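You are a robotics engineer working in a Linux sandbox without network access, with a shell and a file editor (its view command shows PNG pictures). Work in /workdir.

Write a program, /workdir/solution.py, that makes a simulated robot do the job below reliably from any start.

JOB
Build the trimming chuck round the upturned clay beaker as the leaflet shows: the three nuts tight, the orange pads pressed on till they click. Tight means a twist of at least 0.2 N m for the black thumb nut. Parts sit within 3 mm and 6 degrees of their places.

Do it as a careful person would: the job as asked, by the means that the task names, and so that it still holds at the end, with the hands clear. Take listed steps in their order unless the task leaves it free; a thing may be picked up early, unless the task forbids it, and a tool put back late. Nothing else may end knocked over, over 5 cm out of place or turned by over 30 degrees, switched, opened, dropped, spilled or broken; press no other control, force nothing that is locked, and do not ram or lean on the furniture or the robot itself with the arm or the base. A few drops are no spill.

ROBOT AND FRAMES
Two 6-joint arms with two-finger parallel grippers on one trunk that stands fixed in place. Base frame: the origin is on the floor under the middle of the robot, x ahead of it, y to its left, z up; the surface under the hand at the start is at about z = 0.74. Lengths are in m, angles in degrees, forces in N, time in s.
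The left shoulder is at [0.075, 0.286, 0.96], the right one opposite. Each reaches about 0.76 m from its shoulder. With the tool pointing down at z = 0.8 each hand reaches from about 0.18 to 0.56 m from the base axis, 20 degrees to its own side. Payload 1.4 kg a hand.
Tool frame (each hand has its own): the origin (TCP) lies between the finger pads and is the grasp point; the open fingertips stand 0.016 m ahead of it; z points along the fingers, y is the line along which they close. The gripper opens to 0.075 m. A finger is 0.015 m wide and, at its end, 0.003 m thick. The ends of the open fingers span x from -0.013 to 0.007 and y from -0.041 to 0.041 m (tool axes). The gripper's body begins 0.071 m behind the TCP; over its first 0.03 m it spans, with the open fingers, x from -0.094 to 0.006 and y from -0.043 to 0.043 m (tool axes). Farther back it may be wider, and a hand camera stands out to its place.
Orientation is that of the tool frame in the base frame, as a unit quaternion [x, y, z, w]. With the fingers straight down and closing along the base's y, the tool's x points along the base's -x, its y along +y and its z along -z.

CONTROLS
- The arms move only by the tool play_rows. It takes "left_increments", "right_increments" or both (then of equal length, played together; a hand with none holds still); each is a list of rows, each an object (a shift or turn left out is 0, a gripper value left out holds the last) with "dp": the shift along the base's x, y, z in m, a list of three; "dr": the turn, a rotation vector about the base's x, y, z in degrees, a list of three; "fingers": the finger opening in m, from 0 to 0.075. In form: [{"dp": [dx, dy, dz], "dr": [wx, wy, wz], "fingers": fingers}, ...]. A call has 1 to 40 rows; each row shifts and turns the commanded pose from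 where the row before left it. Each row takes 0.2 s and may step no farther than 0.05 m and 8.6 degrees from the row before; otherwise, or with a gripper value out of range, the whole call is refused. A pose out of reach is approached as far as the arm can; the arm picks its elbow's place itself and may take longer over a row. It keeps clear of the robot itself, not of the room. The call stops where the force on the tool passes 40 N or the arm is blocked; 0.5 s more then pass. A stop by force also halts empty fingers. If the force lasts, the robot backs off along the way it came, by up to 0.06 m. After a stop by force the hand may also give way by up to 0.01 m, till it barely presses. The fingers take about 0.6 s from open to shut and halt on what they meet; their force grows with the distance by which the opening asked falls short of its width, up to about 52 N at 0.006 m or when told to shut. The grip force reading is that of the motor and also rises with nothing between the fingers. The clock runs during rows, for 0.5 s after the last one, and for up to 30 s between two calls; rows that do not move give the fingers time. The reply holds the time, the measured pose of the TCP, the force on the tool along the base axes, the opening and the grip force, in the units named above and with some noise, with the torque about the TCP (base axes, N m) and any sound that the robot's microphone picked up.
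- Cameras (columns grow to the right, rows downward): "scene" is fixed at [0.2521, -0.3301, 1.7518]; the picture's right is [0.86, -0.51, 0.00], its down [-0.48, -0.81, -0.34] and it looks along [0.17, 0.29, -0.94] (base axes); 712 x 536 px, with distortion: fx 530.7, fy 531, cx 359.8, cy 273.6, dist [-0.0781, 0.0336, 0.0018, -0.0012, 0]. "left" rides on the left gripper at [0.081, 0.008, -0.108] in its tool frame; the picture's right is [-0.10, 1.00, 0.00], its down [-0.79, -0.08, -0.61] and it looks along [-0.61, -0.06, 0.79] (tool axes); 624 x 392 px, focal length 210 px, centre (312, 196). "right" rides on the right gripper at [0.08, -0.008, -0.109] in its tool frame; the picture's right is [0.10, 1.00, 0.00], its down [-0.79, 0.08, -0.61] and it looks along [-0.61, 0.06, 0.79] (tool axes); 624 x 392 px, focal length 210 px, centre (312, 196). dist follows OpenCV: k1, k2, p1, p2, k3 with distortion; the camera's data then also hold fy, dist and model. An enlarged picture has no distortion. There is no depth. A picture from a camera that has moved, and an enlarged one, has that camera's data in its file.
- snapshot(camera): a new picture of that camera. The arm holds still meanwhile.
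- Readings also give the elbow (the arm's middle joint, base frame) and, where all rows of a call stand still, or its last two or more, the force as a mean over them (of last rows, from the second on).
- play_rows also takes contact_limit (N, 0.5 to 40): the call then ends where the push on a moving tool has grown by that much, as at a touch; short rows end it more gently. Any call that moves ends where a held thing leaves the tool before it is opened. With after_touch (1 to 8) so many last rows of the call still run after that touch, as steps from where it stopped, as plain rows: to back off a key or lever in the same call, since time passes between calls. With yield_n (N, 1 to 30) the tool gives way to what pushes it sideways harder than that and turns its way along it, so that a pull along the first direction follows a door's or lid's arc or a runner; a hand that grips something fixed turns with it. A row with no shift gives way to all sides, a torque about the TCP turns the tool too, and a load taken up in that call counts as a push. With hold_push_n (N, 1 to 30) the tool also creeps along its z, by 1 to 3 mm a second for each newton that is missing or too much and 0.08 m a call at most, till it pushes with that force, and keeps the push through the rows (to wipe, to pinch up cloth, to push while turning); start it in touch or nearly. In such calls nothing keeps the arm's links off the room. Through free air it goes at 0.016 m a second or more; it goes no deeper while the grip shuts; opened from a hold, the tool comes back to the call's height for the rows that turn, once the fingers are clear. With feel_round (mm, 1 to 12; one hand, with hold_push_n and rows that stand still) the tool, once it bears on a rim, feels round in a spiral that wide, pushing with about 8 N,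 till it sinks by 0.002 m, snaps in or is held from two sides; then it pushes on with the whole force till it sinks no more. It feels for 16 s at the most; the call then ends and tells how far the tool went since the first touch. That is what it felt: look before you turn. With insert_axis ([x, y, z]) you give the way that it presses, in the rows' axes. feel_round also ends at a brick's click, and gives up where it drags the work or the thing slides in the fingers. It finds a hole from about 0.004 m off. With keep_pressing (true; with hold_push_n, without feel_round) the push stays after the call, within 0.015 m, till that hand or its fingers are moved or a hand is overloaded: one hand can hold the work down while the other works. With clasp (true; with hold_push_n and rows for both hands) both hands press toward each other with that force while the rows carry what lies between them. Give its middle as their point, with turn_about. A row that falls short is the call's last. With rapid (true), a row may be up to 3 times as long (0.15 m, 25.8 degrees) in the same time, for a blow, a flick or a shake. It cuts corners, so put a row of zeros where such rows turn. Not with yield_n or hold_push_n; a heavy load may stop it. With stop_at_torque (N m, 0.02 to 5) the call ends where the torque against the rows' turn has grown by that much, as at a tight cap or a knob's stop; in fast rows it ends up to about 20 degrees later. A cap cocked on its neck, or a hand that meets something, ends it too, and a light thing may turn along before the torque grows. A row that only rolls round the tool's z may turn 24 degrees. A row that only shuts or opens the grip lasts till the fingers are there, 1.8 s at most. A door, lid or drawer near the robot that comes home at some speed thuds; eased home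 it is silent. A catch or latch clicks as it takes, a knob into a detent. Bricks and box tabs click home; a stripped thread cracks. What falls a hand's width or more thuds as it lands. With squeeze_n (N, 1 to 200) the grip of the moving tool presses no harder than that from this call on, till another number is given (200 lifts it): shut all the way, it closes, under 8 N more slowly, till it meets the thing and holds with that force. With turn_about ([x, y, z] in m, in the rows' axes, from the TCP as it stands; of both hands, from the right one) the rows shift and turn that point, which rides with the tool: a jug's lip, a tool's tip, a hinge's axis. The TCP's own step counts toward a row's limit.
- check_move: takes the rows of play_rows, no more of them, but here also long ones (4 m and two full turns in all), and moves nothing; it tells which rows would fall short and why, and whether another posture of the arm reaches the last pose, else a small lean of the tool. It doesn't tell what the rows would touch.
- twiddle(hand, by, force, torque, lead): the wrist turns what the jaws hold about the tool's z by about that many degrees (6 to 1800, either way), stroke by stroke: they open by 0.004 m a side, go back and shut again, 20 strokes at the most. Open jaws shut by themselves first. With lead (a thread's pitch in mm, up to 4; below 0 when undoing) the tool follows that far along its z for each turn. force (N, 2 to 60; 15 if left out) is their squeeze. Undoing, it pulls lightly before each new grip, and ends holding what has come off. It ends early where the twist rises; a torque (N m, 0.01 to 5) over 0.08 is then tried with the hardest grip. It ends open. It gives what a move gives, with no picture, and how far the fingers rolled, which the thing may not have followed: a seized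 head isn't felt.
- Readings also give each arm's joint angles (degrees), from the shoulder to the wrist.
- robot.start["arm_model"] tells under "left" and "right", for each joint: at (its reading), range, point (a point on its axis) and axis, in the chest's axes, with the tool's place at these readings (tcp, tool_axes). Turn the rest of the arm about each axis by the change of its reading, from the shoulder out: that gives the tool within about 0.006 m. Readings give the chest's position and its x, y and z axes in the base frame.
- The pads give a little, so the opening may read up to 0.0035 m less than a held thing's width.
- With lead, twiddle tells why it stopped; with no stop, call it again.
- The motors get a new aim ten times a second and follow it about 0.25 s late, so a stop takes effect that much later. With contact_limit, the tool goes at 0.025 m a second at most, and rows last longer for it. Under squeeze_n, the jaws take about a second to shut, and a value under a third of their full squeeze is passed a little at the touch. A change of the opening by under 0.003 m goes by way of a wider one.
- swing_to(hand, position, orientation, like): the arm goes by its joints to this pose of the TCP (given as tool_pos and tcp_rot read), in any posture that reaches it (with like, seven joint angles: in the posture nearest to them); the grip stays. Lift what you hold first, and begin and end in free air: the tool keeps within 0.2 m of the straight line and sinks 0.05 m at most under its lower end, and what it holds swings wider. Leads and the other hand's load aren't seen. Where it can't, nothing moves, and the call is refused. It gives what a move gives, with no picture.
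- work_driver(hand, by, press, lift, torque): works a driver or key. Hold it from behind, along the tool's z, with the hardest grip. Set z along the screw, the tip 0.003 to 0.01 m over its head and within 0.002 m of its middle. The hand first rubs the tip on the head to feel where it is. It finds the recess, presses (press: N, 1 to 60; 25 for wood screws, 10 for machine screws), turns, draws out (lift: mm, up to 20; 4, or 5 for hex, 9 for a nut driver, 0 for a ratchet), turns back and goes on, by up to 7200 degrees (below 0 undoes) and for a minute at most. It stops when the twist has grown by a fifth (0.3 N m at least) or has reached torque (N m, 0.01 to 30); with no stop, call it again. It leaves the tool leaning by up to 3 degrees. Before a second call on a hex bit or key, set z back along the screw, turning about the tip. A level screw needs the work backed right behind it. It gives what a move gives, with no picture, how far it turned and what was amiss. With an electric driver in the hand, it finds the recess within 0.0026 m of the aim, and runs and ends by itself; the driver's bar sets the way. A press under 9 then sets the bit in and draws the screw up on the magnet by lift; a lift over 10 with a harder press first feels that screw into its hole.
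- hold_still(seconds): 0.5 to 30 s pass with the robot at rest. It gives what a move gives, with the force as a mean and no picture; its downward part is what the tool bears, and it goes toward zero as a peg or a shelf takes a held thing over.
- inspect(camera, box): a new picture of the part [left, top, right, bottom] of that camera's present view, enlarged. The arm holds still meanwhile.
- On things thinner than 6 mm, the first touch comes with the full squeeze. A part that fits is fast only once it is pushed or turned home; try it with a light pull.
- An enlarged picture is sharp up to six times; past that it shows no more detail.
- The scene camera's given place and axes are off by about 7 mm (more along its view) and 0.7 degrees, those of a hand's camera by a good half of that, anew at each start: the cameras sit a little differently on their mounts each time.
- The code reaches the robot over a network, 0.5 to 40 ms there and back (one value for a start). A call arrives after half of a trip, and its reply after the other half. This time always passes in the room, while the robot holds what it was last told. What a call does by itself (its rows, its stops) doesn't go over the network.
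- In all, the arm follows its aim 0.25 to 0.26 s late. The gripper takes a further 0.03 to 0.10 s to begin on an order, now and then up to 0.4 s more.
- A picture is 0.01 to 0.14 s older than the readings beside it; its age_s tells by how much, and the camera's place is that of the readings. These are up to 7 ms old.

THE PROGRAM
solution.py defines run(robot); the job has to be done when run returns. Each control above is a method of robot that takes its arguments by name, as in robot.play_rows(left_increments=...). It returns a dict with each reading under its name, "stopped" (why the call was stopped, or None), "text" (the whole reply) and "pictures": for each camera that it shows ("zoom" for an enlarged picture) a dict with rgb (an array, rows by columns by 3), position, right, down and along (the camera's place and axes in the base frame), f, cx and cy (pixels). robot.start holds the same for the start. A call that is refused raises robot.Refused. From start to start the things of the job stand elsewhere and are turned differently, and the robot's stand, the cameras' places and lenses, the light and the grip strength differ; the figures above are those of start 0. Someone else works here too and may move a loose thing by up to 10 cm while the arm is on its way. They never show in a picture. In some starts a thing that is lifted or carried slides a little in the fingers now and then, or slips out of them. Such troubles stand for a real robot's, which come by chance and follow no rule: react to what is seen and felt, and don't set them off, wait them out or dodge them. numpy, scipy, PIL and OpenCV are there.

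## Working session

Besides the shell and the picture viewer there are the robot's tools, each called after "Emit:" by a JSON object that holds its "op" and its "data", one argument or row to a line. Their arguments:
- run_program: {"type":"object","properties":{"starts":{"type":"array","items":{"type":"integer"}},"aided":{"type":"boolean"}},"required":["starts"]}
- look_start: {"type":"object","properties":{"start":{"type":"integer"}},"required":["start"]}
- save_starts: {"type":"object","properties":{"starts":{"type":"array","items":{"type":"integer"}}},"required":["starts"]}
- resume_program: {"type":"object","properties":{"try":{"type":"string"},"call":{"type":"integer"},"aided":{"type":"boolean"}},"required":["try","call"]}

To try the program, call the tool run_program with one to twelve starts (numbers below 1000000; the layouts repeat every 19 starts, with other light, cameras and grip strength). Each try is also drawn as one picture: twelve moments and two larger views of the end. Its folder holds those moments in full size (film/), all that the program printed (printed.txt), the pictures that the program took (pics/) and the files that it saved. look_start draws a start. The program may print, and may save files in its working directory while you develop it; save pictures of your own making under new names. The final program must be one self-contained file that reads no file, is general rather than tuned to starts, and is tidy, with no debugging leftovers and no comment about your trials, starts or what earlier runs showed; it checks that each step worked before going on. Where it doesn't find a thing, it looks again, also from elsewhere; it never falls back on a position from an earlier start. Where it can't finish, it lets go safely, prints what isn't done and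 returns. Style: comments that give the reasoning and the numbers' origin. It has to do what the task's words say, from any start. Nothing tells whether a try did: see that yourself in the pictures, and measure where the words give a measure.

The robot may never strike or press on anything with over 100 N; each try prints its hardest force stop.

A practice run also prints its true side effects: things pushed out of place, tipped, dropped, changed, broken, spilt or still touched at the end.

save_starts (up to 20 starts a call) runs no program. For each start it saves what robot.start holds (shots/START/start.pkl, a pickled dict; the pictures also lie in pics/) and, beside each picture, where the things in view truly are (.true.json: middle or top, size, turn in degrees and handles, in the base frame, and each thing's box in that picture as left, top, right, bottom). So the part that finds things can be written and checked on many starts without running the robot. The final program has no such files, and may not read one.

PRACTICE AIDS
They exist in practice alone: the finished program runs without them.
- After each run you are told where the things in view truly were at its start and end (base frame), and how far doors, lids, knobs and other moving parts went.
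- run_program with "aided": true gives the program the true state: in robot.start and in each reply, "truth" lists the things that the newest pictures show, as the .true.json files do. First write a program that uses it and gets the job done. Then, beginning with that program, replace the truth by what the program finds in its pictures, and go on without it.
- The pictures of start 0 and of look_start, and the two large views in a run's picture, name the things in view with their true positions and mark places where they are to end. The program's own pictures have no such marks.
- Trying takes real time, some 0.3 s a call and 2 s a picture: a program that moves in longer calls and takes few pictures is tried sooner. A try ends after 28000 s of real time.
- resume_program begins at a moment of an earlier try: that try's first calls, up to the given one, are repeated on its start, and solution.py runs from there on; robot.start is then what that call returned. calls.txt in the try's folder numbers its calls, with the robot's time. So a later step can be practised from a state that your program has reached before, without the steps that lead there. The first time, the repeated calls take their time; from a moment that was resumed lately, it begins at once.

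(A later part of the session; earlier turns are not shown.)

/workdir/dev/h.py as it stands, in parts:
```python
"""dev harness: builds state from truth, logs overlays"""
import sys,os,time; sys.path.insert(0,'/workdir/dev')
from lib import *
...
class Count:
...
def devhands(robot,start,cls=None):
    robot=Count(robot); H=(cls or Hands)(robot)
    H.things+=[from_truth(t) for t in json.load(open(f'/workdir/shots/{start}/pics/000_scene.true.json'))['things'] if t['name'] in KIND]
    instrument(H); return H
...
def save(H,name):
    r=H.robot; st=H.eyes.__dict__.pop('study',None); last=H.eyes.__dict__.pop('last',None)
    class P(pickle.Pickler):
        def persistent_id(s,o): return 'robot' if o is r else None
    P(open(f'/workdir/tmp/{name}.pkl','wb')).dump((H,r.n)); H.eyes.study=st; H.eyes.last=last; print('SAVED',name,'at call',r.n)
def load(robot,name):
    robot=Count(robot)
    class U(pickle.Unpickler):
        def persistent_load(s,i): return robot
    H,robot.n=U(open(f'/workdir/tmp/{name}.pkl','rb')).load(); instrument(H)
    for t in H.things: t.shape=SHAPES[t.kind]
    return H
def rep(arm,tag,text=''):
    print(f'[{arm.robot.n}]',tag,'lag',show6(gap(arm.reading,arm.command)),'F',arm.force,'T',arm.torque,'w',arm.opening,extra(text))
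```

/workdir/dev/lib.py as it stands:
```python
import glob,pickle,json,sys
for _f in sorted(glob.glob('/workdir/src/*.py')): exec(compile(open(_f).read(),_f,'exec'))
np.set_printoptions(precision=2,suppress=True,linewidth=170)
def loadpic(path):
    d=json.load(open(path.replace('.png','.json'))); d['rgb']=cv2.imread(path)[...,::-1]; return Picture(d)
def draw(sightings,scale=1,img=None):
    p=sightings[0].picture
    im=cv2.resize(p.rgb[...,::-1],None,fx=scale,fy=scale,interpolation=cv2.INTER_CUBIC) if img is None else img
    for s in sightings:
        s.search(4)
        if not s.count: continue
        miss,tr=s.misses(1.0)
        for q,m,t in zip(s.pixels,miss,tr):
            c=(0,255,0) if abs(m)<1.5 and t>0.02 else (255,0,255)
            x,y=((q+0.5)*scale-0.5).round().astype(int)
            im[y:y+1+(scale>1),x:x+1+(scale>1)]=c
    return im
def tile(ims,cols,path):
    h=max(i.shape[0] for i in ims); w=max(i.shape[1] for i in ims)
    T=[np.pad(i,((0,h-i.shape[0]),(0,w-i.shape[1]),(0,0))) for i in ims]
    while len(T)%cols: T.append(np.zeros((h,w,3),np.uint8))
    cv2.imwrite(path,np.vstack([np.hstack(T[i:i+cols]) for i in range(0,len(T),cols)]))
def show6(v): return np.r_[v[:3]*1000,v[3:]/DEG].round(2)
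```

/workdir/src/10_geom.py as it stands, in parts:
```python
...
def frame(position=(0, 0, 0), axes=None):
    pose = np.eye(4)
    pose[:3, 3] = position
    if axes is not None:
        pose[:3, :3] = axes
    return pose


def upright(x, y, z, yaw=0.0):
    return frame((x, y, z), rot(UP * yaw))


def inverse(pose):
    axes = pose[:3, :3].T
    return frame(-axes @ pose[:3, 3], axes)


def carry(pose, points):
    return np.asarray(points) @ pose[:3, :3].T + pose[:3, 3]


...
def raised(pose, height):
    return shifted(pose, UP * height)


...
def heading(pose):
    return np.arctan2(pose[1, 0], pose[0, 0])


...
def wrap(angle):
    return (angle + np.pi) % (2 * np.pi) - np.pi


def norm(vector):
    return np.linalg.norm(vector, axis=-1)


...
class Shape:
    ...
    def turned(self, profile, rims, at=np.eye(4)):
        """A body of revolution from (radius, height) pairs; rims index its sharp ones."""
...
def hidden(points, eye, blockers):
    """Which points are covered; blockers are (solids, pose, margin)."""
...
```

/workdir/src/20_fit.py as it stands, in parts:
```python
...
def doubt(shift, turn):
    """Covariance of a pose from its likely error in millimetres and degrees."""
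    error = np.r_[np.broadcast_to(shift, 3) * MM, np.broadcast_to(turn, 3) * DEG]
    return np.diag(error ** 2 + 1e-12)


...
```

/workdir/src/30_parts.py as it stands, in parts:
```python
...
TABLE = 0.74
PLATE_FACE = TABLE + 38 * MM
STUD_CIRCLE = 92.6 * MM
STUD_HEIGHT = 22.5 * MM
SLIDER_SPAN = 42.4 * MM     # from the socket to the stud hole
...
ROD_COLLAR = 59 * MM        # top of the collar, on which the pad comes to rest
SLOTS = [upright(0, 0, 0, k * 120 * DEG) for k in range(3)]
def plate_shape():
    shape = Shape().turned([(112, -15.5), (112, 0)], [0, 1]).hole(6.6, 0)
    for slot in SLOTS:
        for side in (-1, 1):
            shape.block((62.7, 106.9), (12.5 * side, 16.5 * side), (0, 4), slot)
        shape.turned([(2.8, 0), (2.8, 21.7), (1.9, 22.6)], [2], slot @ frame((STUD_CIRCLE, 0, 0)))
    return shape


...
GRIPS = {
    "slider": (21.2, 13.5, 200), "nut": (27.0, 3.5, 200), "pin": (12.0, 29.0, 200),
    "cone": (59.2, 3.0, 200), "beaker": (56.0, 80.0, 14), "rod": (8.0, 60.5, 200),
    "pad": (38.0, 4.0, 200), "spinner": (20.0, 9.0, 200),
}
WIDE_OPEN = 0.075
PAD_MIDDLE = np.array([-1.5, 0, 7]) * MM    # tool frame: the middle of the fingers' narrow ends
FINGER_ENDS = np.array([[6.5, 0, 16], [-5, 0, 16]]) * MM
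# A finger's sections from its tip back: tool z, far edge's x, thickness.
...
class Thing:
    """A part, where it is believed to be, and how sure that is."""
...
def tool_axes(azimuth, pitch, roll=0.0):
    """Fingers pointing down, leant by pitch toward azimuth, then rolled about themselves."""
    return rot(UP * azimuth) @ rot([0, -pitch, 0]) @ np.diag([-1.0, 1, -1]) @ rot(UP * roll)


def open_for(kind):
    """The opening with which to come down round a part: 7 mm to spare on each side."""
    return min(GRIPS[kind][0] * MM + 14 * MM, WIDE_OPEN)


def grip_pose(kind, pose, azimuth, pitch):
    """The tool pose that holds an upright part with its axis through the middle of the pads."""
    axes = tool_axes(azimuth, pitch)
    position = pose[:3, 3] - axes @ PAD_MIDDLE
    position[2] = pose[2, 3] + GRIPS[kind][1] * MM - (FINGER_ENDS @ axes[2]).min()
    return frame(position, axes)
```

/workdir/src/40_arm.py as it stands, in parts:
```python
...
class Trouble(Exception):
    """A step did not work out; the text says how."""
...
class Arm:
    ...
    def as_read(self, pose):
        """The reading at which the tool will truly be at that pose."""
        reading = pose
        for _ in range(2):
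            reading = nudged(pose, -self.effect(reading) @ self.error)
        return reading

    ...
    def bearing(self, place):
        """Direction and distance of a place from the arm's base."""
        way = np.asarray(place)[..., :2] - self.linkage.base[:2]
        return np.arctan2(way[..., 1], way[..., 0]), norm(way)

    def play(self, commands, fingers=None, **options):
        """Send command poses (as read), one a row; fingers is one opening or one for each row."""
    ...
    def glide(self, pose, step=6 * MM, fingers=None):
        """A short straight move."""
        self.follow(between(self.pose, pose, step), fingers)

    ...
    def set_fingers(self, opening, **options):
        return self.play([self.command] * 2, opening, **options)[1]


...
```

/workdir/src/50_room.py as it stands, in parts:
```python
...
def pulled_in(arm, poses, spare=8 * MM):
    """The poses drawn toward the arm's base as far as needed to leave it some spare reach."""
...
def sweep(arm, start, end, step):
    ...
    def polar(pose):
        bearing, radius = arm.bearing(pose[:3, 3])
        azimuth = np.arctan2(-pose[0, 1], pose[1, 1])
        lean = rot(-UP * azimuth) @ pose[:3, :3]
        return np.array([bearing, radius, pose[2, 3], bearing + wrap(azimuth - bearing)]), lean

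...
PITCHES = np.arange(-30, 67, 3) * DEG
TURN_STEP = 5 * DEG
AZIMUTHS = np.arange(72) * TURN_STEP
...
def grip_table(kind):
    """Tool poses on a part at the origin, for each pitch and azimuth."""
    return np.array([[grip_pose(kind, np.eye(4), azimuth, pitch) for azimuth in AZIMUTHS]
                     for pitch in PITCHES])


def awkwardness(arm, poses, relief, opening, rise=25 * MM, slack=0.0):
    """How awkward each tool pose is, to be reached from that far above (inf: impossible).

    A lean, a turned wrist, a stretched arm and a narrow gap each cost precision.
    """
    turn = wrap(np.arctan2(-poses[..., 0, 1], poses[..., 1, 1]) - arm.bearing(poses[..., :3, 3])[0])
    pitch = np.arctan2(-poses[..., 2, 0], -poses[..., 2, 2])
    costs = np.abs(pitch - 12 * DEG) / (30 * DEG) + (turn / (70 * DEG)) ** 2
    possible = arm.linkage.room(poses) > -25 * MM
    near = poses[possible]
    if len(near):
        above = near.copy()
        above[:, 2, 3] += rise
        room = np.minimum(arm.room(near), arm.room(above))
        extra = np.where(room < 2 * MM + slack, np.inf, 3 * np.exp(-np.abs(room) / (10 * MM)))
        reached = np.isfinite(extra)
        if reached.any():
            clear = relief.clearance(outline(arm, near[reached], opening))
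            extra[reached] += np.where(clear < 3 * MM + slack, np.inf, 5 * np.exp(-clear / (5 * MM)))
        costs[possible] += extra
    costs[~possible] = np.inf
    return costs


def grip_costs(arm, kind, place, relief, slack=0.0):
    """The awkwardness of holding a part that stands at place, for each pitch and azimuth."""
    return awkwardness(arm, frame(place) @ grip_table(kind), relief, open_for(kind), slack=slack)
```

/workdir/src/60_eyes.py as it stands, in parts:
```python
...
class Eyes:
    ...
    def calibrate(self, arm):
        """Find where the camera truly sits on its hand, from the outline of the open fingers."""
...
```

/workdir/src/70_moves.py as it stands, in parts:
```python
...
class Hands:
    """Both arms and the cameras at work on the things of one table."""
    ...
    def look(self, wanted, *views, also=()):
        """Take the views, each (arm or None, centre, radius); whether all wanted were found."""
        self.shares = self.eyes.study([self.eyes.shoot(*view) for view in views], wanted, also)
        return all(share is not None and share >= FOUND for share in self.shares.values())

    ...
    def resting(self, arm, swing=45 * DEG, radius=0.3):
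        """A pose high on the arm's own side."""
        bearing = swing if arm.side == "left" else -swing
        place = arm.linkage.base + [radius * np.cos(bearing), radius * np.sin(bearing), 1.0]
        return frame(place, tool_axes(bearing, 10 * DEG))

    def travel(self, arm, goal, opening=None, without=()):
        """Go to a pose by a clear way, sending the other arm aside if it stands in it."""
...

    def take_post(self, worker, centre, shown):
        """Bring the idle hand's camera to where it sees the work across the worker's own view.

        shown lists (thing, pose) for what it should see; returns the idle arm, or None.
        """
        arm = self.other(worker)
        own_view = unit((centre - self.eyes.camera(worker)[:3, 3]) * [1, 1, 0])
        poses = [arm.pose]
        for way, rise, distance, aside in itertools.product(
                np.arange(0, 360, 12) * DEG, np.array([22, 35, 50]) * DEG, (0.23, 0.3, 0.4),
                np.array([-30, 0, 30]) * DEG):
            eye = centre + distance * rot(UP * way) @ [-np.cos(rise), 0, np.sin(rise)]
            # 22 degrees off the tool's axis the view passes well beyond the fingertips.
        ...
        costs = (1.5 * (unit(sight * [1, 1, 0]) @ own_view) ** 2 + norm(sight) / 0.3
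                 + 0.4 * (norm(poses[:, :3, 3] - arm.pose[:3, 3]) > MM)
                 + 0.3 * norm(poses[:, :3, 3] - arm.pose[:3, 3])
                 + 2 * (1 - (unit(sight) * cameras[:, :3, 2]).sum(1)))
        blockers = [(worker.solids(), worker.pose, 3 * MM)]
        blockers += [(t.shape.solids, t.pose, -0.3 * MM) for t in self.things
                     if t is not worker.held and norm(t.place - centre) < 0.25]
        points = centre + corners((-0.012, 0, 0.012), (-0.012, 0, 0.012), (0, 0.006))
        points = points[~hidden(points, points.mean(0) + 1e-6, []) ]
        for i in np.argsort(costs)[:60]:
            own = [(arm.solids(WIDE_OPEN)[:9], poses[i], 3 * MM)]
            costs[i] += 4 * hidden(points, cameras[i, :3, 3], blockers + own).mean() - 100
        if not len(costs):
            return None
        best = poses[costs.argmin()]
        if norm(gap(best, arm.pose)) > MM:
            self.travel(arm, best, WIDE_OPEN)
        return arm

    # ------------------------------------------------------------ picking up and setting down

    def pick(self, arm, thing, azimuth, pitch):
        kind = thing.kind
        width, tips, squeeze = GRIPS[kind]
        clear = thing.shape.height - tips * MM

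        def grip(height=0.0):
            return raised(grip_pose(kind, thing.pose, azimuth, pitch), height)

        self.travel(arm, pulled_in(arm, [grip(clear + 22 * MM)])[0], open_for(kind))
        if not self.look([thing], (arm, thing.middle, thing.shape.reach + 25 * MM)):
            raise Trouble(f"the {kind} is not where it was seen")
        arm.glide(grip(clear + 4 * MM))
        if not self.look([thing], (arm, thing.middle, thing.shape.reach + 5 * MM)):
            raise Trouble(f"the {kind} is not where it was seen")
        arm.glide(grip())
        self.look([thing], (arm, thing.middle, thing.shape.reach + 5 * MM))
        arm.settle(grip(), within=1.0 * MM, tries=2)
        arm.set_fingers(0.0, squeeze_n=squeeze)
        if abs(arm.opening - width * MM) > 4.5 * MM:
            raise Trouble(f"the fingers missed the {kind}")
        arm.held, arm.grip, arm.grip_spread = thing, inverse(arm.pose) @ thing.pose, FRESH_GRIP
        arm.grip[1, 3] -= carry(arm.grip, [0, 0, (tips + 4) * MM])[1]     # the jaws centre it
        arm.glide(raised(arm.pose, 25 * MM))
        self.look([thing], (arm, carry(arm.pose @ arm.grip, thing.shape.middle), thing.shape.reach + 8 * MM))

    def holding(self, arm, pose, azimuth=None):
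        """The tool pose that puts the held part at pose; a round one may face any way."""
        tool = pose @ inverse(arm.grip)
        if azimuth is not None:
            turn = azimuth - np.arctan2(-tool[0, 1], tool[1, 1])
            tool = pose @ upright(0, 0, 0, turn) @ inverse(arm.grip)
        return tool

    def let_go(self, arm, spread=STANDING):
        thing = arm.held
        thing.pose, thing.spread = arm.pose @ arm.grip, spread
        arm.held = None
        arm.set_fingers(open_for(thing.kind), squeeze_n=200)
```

```bash
cd /workdir
python - <<'E'
p='src/30_parts.py'; s=open(p).read()
s=s.replace("PLATE_FACE = TABLE + 38 * MM","PLATE_FACE = TABLE + 36 * MM").replace("STUD_HEIGHT = 22.5 * MM","STUD_HEIGHT = 24 * MM")
s=s.replace("[(2.8, 0), (2.8, 21.7), (1.9, 22.6)]","[(2.9, 0), (2.9, 23), (1.9, 24)]")
s=s.replace('''def open_for(kind):
    """The opening with which to come down round a part: 7 mm to spare on each side."""
    return min(GRIPS[kind][0] * MM + 14 * MM, WIDE_OPEN)
''','''def open_for(kind, spare=7 * MM):
    """The opening that leaves that much on each side of a part."""
    return min(GRIPS[kind][0] * MM + 2 * spare, WIDE_OPEN)


def azimuth_of(tool):
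    return np.arctan2(-tool[..., 0, 1], tool[..., 1, 1])
''')
s=s.replace("WIDE_OPEN = 0.075\n","WIDE_OPEN = 0.075\nRELEASE = 4 * MM    # how far each finger stands off a part that has been let go\n")
open(p,'w').write(s)
p='src/50_room.py'; s=open(p).read()
s=s.replace("azimuth = np.arctan2(-pose[0, 1], pose[1, 1])","azimuth = azimuth_of(pose)").replace("wrap(np.arctan2(-poses[..., 0, 1], poses[..., 1, 1]) - arm","wrap(azimuth_of(poses) - arm")
a=s.index('def grip_costs(')
s=s[:a]+'''def grip_costs(arm, kind, place, relief, spare=7 * MM, slack=0.0):
    """The awkwardness of holding a part that stands at place, for each pitch and azimuth."""
    return awkwardness(arm, frame(place) @ grip_table(kind), relief, open_for(kind, spare), slack=slack)


class Carry:
    """The best way to take a part from one place to another, for each turn it may be given.

    The pitch must be the same at both ends for the part to stay upright. Costs are
    tables by arm, pitch and azimuth; a round part may be turned by any amount.
    """

    def __init__(self, kind, here, there):
        turns = np.arange(len(AZIMUTHS))
        self.total = np.stack([here + np.roll(there, -turn, -1) for turn in turns])
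        costs = self.total.min((1, 2, 3))
        self.turns = turns if kind == "slider" else np.full_like(turns, costs.argmin())
        self.costs = costs[self.turns]

    def choice(self, turn):
        """The arm's index, the pitch, and the azimuths at the two ends."""
        turn = self.turns[turn]
        arm, pitch, azimuth = np.unravel_index(self.total[turn].argmin(), self.total.shape[1:])
        return arm, PITCHES[pitch], AZIMUTHS[azimuth], AZIMUTHS[azimuth] + AZIMUTHS[turn]


def chained(first, second):
    """Costs of two carries in a row by total turn, and the first one's share of that turn."""
    table = np.stack([cost + np.roll(second, turn) for turn, cost in enumerate(first)])
    return table.min(0), table.argmin(0)
'''
open(p,'w').write(s)
p='src/70_moves.py'; s=open(p).read()
s=s.replace("    def take_post(self, worker, centre, shown):","    def take_post(self, worker, centre):").replace("        shown lists (thing, pose) for what it should see; returns the idle arm, or None.\n","        Returns the idle arm, or None if it has no such place.\n")
s=s.replace("        points = points[~hidden(points, points.mean(0) + 1e-6, []) ]\n","")
a=s.index("    # ------------------------------------------------------------ picking up")
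s=s[:a]+'''    # ------------------------------------------------------------ picking up and setting down

    def spare_spots(self, thing, relief, count=8):
        """Empty places on the table, the handiest for the two arms first."""
        height = relief.layers[0].reshape(relief.CELLS)
        room = ndimage.distance_transform_edt(height < TABLE + MM)[::5, ::5] * relief.CELL
        places = relief.places()[::5, ::5]
        radius = np.abs(np.array(thing.shape.bounds)[:, :2]).max()
        distances = np.array([arm.bearing(places)[1] for arm in self.arms])
        costs = (np.abs(distances - 0.38).max(0) + 0.3 * norm(places - self.plate.place[:2])
                 - np.minimum(room, radius + 0.05))
        costs[(room < radius + 0.022) | (distances.min(0) > 0.55)] = np.inf
        spots = []
        while len(spots) < count and np.isfinite(costs.min()):
            spots.append(np.r_[places.reshape(-1, 2)[costs.argmin()], TABLE])
            costs[norm(places - spots[-1][:2]) < 0.05] = np.inf
        return spots

    def plan(self, thing, goal):
        """The next carry toward a goal, as (cost, arm, pitch, azimuths, pose to go to).

        Where no one grip suits both ends, the part goes by way of a spare spot, where
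        it can change hands and pitch and be turned.
        """
        kind, relief = thing.kind, self.relief(thing)

        def costs(place, **options):
            return np.array([grip_costs(arm, kind, place, relief, **options) for arm in self.arms])

        here, there = costs(thing.place), costs(goal[:3, 3], spare=RELEASE, slack=2 * MM)
        turn = round(wrap(heading(goal) - heading(thing.pose)) / TURN_STEP) % len(AZIMUTHS)
        direct = Carry(kind, here, there)
        best = direct.costs[turn], direct.choice(turn), goal
        if best[0] > here.min() + there.min() + REGRIP:
            for place in self.spare_spots(thing, relief):
                spot = costs(place, slack=3 * MM)
                first, onward = Carry(kind, here, spot), Carry(kind, spot, there).costs
                onward = np.minimum(onward, chained(Carry(kind, spot, spot).costs, onward)[0] + REGRIP)
                total, share = chained(first.costs, onward)
                if total[turn] + REGRIP < best[0]:
                    best = (total[turn] + REGRIP, first.choice(share[turn]),
                            upright(*place, heading(thing.pose) + AZIMUTHS[share[turn]]))
        cost, (arm, pitch, *azimuths), pose = best
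        return cost, self.arms[arm], pitch, azimuths, pose

    def pick(self, arm, thing, azimuth, pitch):
        kind = thing.kind
        width, tips, squeeze = GRIPS[kind]
        clear = thing.shape.height - tips * MM

        def grip(height=0.0):
            return raised(grip_pose(kind, thing.pose, azimuth, pitch), height)

        self.travel(arm, pulled_in(arm, [grip(clear + 22 * MM)])[0], open_for(kind))
        if not self.look([thing], (arm, thing.middle, thing.shape.reach + 25 * MM)):
            raise Trouble(f"the {kind} is not where it was seen")
        arm.glide(grip(clear + 4 * MM))
        if not self.look([thing], (arm, thing.middle, thing.shape.reach + 5 * MM)):
            raise Trouble(f"the {kind} is not where it was seen")
        arm.glide(grip())
        self.look([thing], (arm, thing.middle, thing.shape.reach + 5 * MM))
        if norm(gap(grip(), arm.pose)[:3]) > 1.2 * MM:
            arm.glide(grip())
        arm.set_fingers(0.0, squeeze_n=squeeze)
        if abs(arm.opening - width * MM) > 4.5 * MM:
            raise Trouble(f"the fingers missed the {kind}")
        arm.held, arm.grip, arm.grip_spread = thing, inverse(arm.pose) @ thing.pose, FRESH_GRIP
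        arm.grip[1, 3] -= carry(arm.grip, [0, 0, (tips + 4) * MM])[1]     # the jaws centre it
        arm.glide(raised(arm.pose, 25 * MM))
        self.check_hold(arm)

    def check_hold(self, arm):
        thing = arm.held
        self.look([thing], (arm, carry(arm.pose @ arm.grip, thing.shape.middle), thing.shape.reach + 8 * MM))

    def holding(self, arm, pose, azimuth, height=0.0):
        """The tool pose that puts the held part over pose; a round one may face any way."""
        if arm.held.kind != "slider":
            pose = pose @ upright(0, 0, 0, azimuth - azimuth_of(pose @ inverse(arm.grip)))
        return raised(pose @ inverse(arm.grip), height)

    def lower(self, arm, pose, azimuth, start, end, leg=6 * MM, give=2.5 * MM):
        """Bring the held part down from one height over pose to another, or until it bears.

        The arm is a spring of some 2 N/mm, so how far it stays behind its command tells the
        push better than the force reading does. Returns the height that the part got to.
        """
        height = start
        while height > end + 1e-6:
            heights = np.linspace(height, max(height - leg, end), 4)[1:]
            height = heights[-1]
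            arm.play([arm.as_read(self.holding(arm, pose, azimuth, h)) for h in [*heights, height]])
            if arm.reading[2, 3] - arm.command[2, 3] > give:
                break
        return (arm.pose @ arm.grip)[2, 3] - pose[2, 3]

    def let_go(self, arm, spread):
        """Open the fingers a little and draw them up clear of the part."""
        thing = arm.held
        arm.play([raised(arm.command, max(arm.reading[2, 3] - arm.command[2, 3] - MM, 0))])
        thing.pose, thing.spread = arm.pose @ arm.grip, spread
        arm.held = None
        arm.set_fingers(open_for(thing.kind, RELEASE), squeeze_n=200)
        clear = thing.shape.height - GRIPS[thing.kind][1] * MM + 12 * MM
        arm.glide(pulled_in(arm, [raised(arm.pose, clear)], 3 * MM)[0])

    def set_down(self, arm, pose, azimuth):
        """Stand the held part on the table."""
        thing = arm.held
        self.travel(arm, self.holding(arm, pose, azimuth, 25 * MM))
        self.check_hold(arm)
        arm.glide(self.holding(arm, pose, azimuth, 8 * MM))
        self.lower(arm, pose, azimuth, 8 * MM, -10 * MM, leg=3 * MM, give=2 * MM)
        self.let_go(arm, STANDING)
        thing.pose = upright(*thing.place[:2], TABLE, heading(thing.pose))
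        self.look([thing], (arm, thing.middle, thing.shape.reach + 10 * MM))


REGRIP = 1.5    # what setting a part down on the way counts as, against awkwardness
'''
open(p,'w').write(s)
E
cat > solution.py <<'E'
import sys; sys.path.insert(0,'/workdir/dev')
from h import *
def run(robot):
    H=devhands(robot,0); L,R=H.arms; plate=H.plate=H.things[0]
    H.things.append(Thing('pad',upright(0.486,0.274,TABLE),STANDING))
    H.travel(L,frame((0.35,0.2,0.97),tool_axes(-55*DEG,25*DEG))); print(H.eyes.calibrate(L),show6(gap(L.mount,L.given_mount)))
    H.travel(R,frame((0.36,-0.25,0.97),tool_axes(40*DEG,15*DEG))); print(H.eyes.calibrate(R),show6(gap(R.mount,R.given_mount)))
    H.look([plate],(L,plate.place,0.13),(R,plate.place,0.13),(None,plate.place,0.13))
    def bring(kind,goal,mouth,end,give=3*MM,feature=(0,0,0),on=()):
        print('=====',kind)
        thing=min((t for t in H.things if t.kind==kind and not t.fitted),key=lambda t:H.plan(t,goal)[0])
        while 1:
            cost,arm,pitch,(az,az2),pose=H.plan(thing,goal); print('plan',round(cost,2),arm.side,pitch/DEG,az/DEG,az2/DEG,pose[:3,3])
            H.pick(arm,thing,az,pitch); rep(arm,'picked')
            if pose is goal: break
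            H.set_down(arm,pose,az2)
        H.travel(arm,H.holding(arm,goal,az2,mouth+0.015)); key=carry(goal,feature)+mouth*UP
        obs=H.take_post(arm,key); r=max(thing.shape.reach,0.025)
        H.look([thing,plate],(arm,key,0.08),(obs,key,0.08))
        arm.glide(H.holding(arm,goal,az2,mouth+0.003))
        H.look([thing,*on],(arm,key,r),(obs,key,r)); print('err',show6(gap(thing.pose,goal)))
        save(H,'e_'+kind)
        h=mouth+0.003
        while h>end:
            h-=2*MM if h<0.012 else 4*MM
            ok,t=arm.play([arm.as_read(H.holding(arm,goal,az2,h))]*2); rep(arm,round(h*1000),t)
            if arm.reading[2,3]-arm.command[2,3]>give: break
        H.look([thing,*on],(arm,key,r),(obs,key,r)); print('err',show6(gap(thing.pose,goal)))
        H.let_go(arm,doubt(2,2))
        H.look([thing,*on],(arm,thing.middle,r+0.01),(obs,thing.middle,r+0.01)); print('final',show6(gap(thing.pose,goal)))
        thing.fitted=True; return thing
    sl=[bring('slider',plate.pose@s@frame((STUD_CIRCLE-SLIDER_SPAN,0,0)),0.024,-0.006,feature=(SLIDER_SPAN,0,0),on=[plate]) for s in SLOTS[:2]]
    pin=bring('pin',raised(plate.pose,-0.014),0.014,-0.02,on=[plate])
    cone=bring('cone',upright(*pin.place[:2],PLATE_FACE),pin.place[2]+0.046-PLATE_FACE,-0.006,on=[pin])
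    beaker=bring('beaker',plate.pose,0.034,-0.006,on=[cone])
    rods=[bring('rod',upright(*s.place[:2],PLATE_FACE+0.008),0.014,-0.015,on=[s]) for s in sl]
    for rod in rods: bring('pad',upright(*carry(rod.pose,[0,0,ROD_COLLAR])),0.013,-0.022,give=0.016,on=[rod])
    bring('spinner',raised(beaker.pose,0.105),0,-0.012,on=[beaker])
E
```

```text
(no output)
```

Emit:
{"op": "run_program", "data": {
  "starts": [0]
}}

```text
start 0: the program crashed; ended at 185 s after 152 calls; force stops 0; side effects: ks rack was pushed out of place; picture: runs/013_start0/film.png
truly, at the start (base frame, m): chuck plate middle [0.513, -0.115, 0.77], turned -90.0 degrees; centre pin middle [0.598, -0.263, 0.763], turned 0.0 degrees; centring cone middle [0.519, -0.387, 0.752], turned 78.0 degrees; leather-hard beaker middle [0.29, -0.29, 0.792], turned 79.0 degrees; trimming spinner middle [0.656, -0.302, 0.749], turned 128.0 degrees; chuck slider middle [0.682, -0.15, 0.751], turned -37.0 degrees; chuck rod middle [0.421, -0.349, 0.781], turned -86.0 degrees; chuck slider middle [0.544, 0.112, 0.751], turned -133.0 degrees; chuck rod middle [0.424, -0.393, 0.781], turned -86.0 degrees; chuck slider middle [0.379, 0.211, 0.751], turned 5.0 degrees; chuck rod middle [0.427, -0.437, 0.781], turned -86.0 degrees; black thumb nut middle [0.467, 0.051, 0.747], turned 68.0 degrees; chuck pad middle [0.562, 0.186, 0.749], turned -111.0 degrees; black thumb nut middle [0.645, 0.127, 0.747], turned -64.0 degrees; chuck pad middle [0.276, -0.056, 0.749], turned -100.0 degrees; black thumb nut middle [0.367, -0.05, 0.747], turned 24.0 degrees
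truly, at the end (base frame, m): chuck plate middle [0.513, -0.115, 0.77], turned -90.0 degrees; centre pin middle [0.513, -0.115, 0.785], turned 25.0 degrees; centring cone middle [0.513, -0.116, 0.788], turned 63.0 degrees; leather-hard beaker middle [0.281, -0.289, 0.792], turned 79.0 degrees; trimming spinner middle [0.656, -0.302, 0.749], turned 128.0 degrees; chuck slider middle [0.682, -0.15, 0.751], turned -37.0 degrees; chuck rod middle [0.421, -0.349, 0.781], turned -86.0 degrees; chuck slider middle [0.476, -0.055, 0.798], turned 120.0 degrees; chuck rod middle [0.424, -0.393, 0.781], turned -86.0 degrees; chuck slider middle [0.586, -0.115, 0.787], turned 0.0 degrees; chuck rod middle [0.427, -0.437, 0.781], turned -86.0 degrees; black thumb nut middle [0.467, 0.051, 0.747], turned 68.0 degrees; chuck pad middle [0.582, 0.121, 0.749], turned -116.0 degrees; black thumb nut middle [0.645, 0.127, 0.747], turned -64.0 degrees; chuck pad middle [0.276, -0.056, 0.749], turned -100.0 degrees; black thumb nut middle [0.367, -0.05, 0.747], turned 24.0 degrees
0.08  0.11] F [-1.1  0.   0.3] T [0.01 0.   0.  ] w 0.0578 []
[131] 4 lag [ 0.18  0.05 -0.09  0.05  0.08  0.22] F [-0.5 -0.3  0. ] T [-0.02  0.   -0.02] w 0.0578 []
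[132] 2 lag [-0.11  0.02  0.41  0.05  0.09  0.22] F [0.6 0.3 0.3] T [-0.04  0.03  0.01] w 0.0578 []
[133] 0 lag [-0.3  -0.01  1.21  0.05  0.09  0.22] F [1.7 1.  1.7] T [ 0.03 -0.03 -0.02] w 0.0578 []
[134] -2 lag [-0.2  -0.44  2.72  0.08  0.2   0.21] F [-2.   0.1  3.9] T [0.03 0.   0.  ] w 0.0578 []
[135] -4 lag [-0.38 -0.38  4.31  0.19  0.18  0.22] F [2.3 1.7 7.1] T [ 0.14 -0.06 -0.02] w 0.0578 []
[137] look {'cone': 0.89, 'pin': 0.93} ld[-0.06  0.11 -0.08 -0.04 -0.   -0.02] rd[ 0.35  0.22  0.58 -0.01 -0.05  0.03] coned[  0.98  -1.84 -35.69   0.1    0.24   0.13] pind[ 0.21 -0.03 -0.06  0.06  0.17  0.  ]
err [ 0.13 -0.44  0.64  0.25  0.09 63.  ]
[142] look {'cone': 0.87, 'pin': 0.9} ld[ 0.1   0.16 -0.09 -0.01  0.01 -0.03] rd[ 0.14 -1.58 -0.96 -0.1   0.03 -0.23] coned[-0.   -0.79 -0.94 -0.2  -0.01 -0.  ] pind[-0.04  0.07  0.04  0.    0.01  0.  ]
final [ 0.32 -0.37  0.67  0.04  0.06 62.99]
===== beaker
plan 0.4 right 12.0 0.0 20.0 [ 0.51 -0.12  0.78]
[144] look {'beaker': 0.85} rd[ 1.18  1.34 -1.08  0.2   0.23  0.08] beakerd[ 0.64  0.43  0.08  0.03 -0.06  0.74]
[146] look {'beaker': 0.86} rd[ 1.51  0.75 -0.3   0.02  0.28 -0.07] beakerd[ 0.77  0.5   0.08  0.04 -0.08  0.16]
[148] look {'beaker': 0.87} rd[ 0.35  0.66 -0.    0.05  0.17  0.08] beakerd[ 0.66  0.32  0.03  0.01 -0.04  3.5 ]
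[151] look {'beaker': 0.54} rd[ 0.1  -0.33  0.26 -0.06  0.05 -0.07] beakerd[-0.74  0.11 17.36  0.58 -2.91  0.06]
[151] picked lag [-0.99 -0.36 -0.88 -0.09 -0.03  0.08] F [ 1.5  1.1 -3.3] T [ 0.   -0.02  0.  ] w 0.053 []
Traceback (most recent call last):
  File "solution.py", line 35, in run
    beaker=bring('beaker',plate.pose,0.034,-0.006,on=[cone])
  File "solution.py", line 17, in bring
    H.travel(arm,H.holding(arm,goal,az2,mouth+0.015)); key=carry(goal,feature)+mouth*UP
    ~~~~~~~~^^^^^^^^^^^^^^^^^^^^^^^^^^^^^^^^^^^^^^^^^
  File "/workdir/src/70_moves.py", line 49, in travel
    arm.follow(way, opening)
    ~~~~~~~~~~^^^^^^^^^^^^^^
  File "/workdir/src/40_arm.py", line 201, in follow
    raise Trouble(f"the {self.side} arm was stopped on its way")
lib.Trouble: the right arm was stopped on its way
```

```bash
cd /workdir; grep -n '=====\|plan\|^err\|final\|picked' runs/013_start0/printed.txt | cut -c1-150; sed -n '/^SAVED e_slider at call [6-9]/,/final/p' runs/013_start0/printed.txt | cut -c1-200; tail -5 runs/013_start0/calls.txt
```

```text
4:===== slider
5:plan 1.65 right 29.999999999999996 50.0 405.0 [ 0.56 -0.12  0.78]
10:[19] picked lag [ 0.67 -0.7  -1.55 -0.17  0.16  0.06] F [-0.6 -0.2 -1.5] T [-0.03  0.    0.02] w 0.0192 []
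13:err [-0.23 -0.2  27.71  0.05  0.03 -0.12]
27:err [ 0.64  0.21  0.32 -0.54 -0.04 -0.09]
29:final [ 0.28  0.17  0.48 -0.59  0.22 -0.17]
30:===== slider
31:plan 2.26 left 29.999999999999996 35.0 290.0 [ 0.49 -0.07  0.78]
36:[54] picked lag [-2.    0.35 -1.11  0.16  0.15  0.17] F [ 7.1 -2.7 -1.2] T [0.01 0.03 0.  ] w 0.0194 []
39:err [-1.29  1.62 25.01 -0.02  0.49 -0.11]
44:err [-0.85  1.22 23.54  1.12  1.07  0.27]
46:final [-0.53  1.54 23.67  1.21  1.12  0.25]
47:===== pin
48:plan 0.8 right 21.0 5.0 29.999999999999996 [ 0.51 -0.12  0.76]
53:[82] picked lag [-0.11 -0.   -1.48 -0.1   0.16  0.02] F [-1.2  0.2 -1.7] T [-0.01  0.   -0.03] w 0.0106 []
56:err [ 0.05 -0.1  16.55  0.1   0.05 24.92]
67:err [-0.58 -0.2   0.46 -0.04  0.18 24.97]
69:final [-0.3  -0.12  0.86 -0.11 -0.18 24.89]
70:===== cone
71:plan 0.74 right 12.0 350.0 695.0 [ 0.51 -0.12  0.78]
76:[113] picked lag [-0.66  0.05 -2.72  0.03  0.27  0.1 ] F [ 1.8  0.  -1. ] T [ 0.   -0.04 -0.02] w 0.0578 []
79:err [-0.85  1.4  36.33  0.03 -0.06 62.87]
96:err [ 0.13 -0.44  0.64  0.25  0.09 63.  ]
98:final [ 0.32 -0.37  0.67  0.04  0.06 62.99]
99:===== beaker
100:plan 0.4 right 12.0 0.0 20.0 [ 0.51 -0.12  0.78]
105:[151] picked lag [-0.99 -0.36 -0.88 -0.09 -0.03  0.08] F [ 1.5  1.1 -3.3] T [ 0.   -0.02  0.  ] w 0.053 []
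SAVED e_slider at call 62
[63] 23 lag [-1.38  1.47  0.69 -0.01  0.39 -0.1 ] F [0.1 0.8 3.3] T [ 0.11  0.11 -0.06] w 0.0194 []
[64] 19 lag [-1.27  1.05  3.11 -0.09  0.3  -0.08] F [-1.   1.5  4.7] T [ 0.2   0.16 -0.02] w 0.0194 []
[66] look {'slider': 0.85, 'plate': 0.81} ld[ 0.72  0.19  1.09 -0.   -0.02  0.05] rd[-0.16 -0.16 -0.05  0.03 -0.02  0.03] sliderd[ 0.44 -0.4  -1.47  1.14  0.58  0.37]
err [-0.85  1.22 23.54  1.12  1.07  0.27]
[71] look {'slider': 0.21, 'plate': 0.89} ld[0. 0. 0. 0. 0. 0.] rd[0. 0. 0. 0. 0. 0.] sliderd[0. 0. 0. 0. 0. 0.]
final [-0.53  1.54 23.67  1.21  1.12  0.25]
148 179.1 s inspect
149 181.3 s play_rows
150 183.0 s play_rows
151 183.0 s inspect
152 185.4 s play_rows
```

View /workdir/runs/013_start0/film.png

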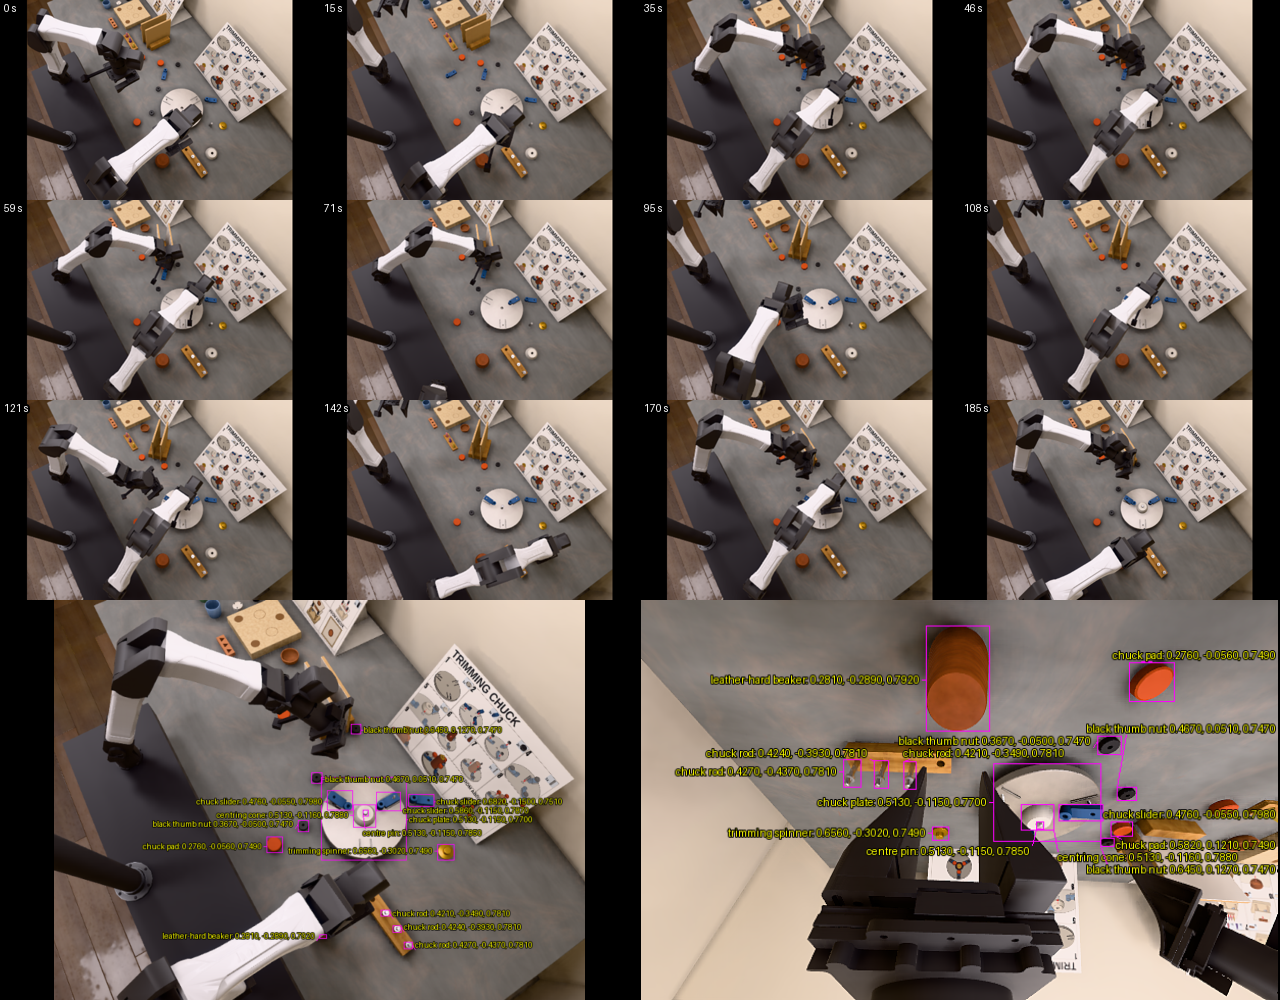

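```bash
cd /workdir
cd dev; python - <<'E'
from lib import *
for i in range(19):
    st=pickle.load(open(f'../shots/{i}/start.pkl','rb')); d=st['pictures']['scene']
    print(i,np.array(st['left_tool_pos']),np.array(st['right_tool_pos']),d['position'],d['along'],d['f'],d['rgb'].shape)
E
cd ..; cat > solution.py <<'E'
import sys; sys.path.insert(0,'/workdir/dev')
from h import *
def run(robot):
    robot=Count(robot); H=Hands(robot); out=[]
    for swing in (85*DEG,20*DEG):
        for a in H.arms: H.travel(a,H.resting(a,swing,0.24))
        size=np.array(robot.start['pictures']['scene']['rgb'].shape[1::-1]); P=[]
        boxes=[[0,0,*size]]+([[*(size*[i,j]*0.3),*(size*[i,j]*0.3+size*0.4)] for i in range(3) for j in range(3)] if swing>1 else [])
        for b in boxes:
            r=robot.inspect(camera='scene',box=[int(round(v)) for v in b]); P.append(r['pictures']['zoom'])
            if b is boxes[0]: truth=r['truth']
        out.append((P,[a.reading for a in H.arms],truth))
    pickle.dump((robot.start,out),open('survey.pkl','wb'))
E
```

```text
0 [0.26 0.07 1.  ] [ 0.31 -0.24  0.97] [ 0.25 -0.33  1.75] [ 0.17  0.29 -0.94] 530.7 (536, 712, 3)
1 [0.29 0.41 0.97] [ 0.22 -0.51  0.97] [ 0.32 -0.36  1.86] [ 0.13  0.24 -0.96] 510.2 (536, 712, 3)
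2 [0.29 0.42 0.97] [ 0.36 -0.29  0.97] [0.23 0.25 1.78] [ 0.23 -0.34 -0.91] 477.4 (536, 712, 3)
3 [0.26 0.07 1.01] [ 0.31 -0.24  0.97] [ 0.16 -0.21  2.17] [ 0.16  0.04 -0.99] 617.6 (536, 712, 3)
4 [0.29 0.4  0.97] [ 0.28 -0.19  1.02] [ 0.15 -0.14  2.22] [ 0.23  0.04 -0.97] 656.9 (536, 712, 3)
5 [0.29 0.41 0.97] [ 0.36 -0.29  0.97] [0.23 0.08 1.85] [ 0.21 -0.09 -0.97] 509.8 (536, 712, 3)
6 [0.3  0.4  0.97] [ 0.33 -0.3   0.97] [0.07 0.14 1.85] [ 0.35 -0.15 -0.92] 568.2 (536, 712, 3)
7 [0.29 0.4  0.97] [ 0.31 -0.24  1.  ] [ 0.15 -0.13  1.88] [ 0.32  0.09 -0.94] 529.8 (536, 712, 3)
8 [0.29 0.42 0.97] [ 0.31 -0.25  0.99] [ 0.3  -0.06  1.82] [ 0.17  0.08 -0.98] 515.7 (536, 712, 3)
9 [0.3  0.41 0.97] [ 0.32 -0.23  0.97] [ 0.17 -0.21  1.85] [ 0.25  0.13 -0.96] 515.2 (536, 712, 3)
10 [0.27 0.37 0.97] [ 0.32 -0.35  0.97] [-0.05  0.21  2.25] [ 0.29 -0.06 -0.96] 671.7 (536, 712, 3)
11 [0.3  0.4  0.97] [ 0.29 -0.27  1.03] [ 0.08 -0.46  2.2 ] [ 0.25  0.22 -0.94] 671.7 (536, 712, 3)
12 [0.27 0.05 0.97] [ 0.32 -0.23  0.97] [ 0.33 -0.32  1.82] [ 0.04  0.15 -0.99] 455.3 (536, 712, 3)
13 [0.29 0.42 0.97] [ 0.34 -0.19  0.97] [ 0.01 -0.2   2.15] [ 0.31  0.13 -0.94] 671.7 (536, 712, 3)
14 [0.27 0.06 1.01] [ 0.31 -0.24  1.03] [0.11 0.34 2.06] [ 0.29 -0.28 -0.92] 649.2 (536, 712, 3)
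15 [0.32 0.1  0.97] [ 0.3  -0.15  0.97] [ 0.13 -0.04  2.16] [ 0.2  -0.03 -0.98] 671.7 (536, 712, 3)
16 [0.31 0.38 0.97] [ 0.3  -0.26  0.97] [-0.01 -0.15  2.17] [ 0.34  0.06 -0.94] 671.7 (536, 712, 3)
17 [0.28 0.42 0.97] [ 0.31 -0.24  1.02] [ 0.31 -0.4   1.82] [ 0.15  0.27 -0.95] 565.8 (536, 712, 3)
18 [0.3  0.4  0.97] [ 0.32 -0.23  1.02] [ 0.15 -0.34  2.16] [ 0.18  0.17 -0.97] 658.6 (536, 712, 3)
```

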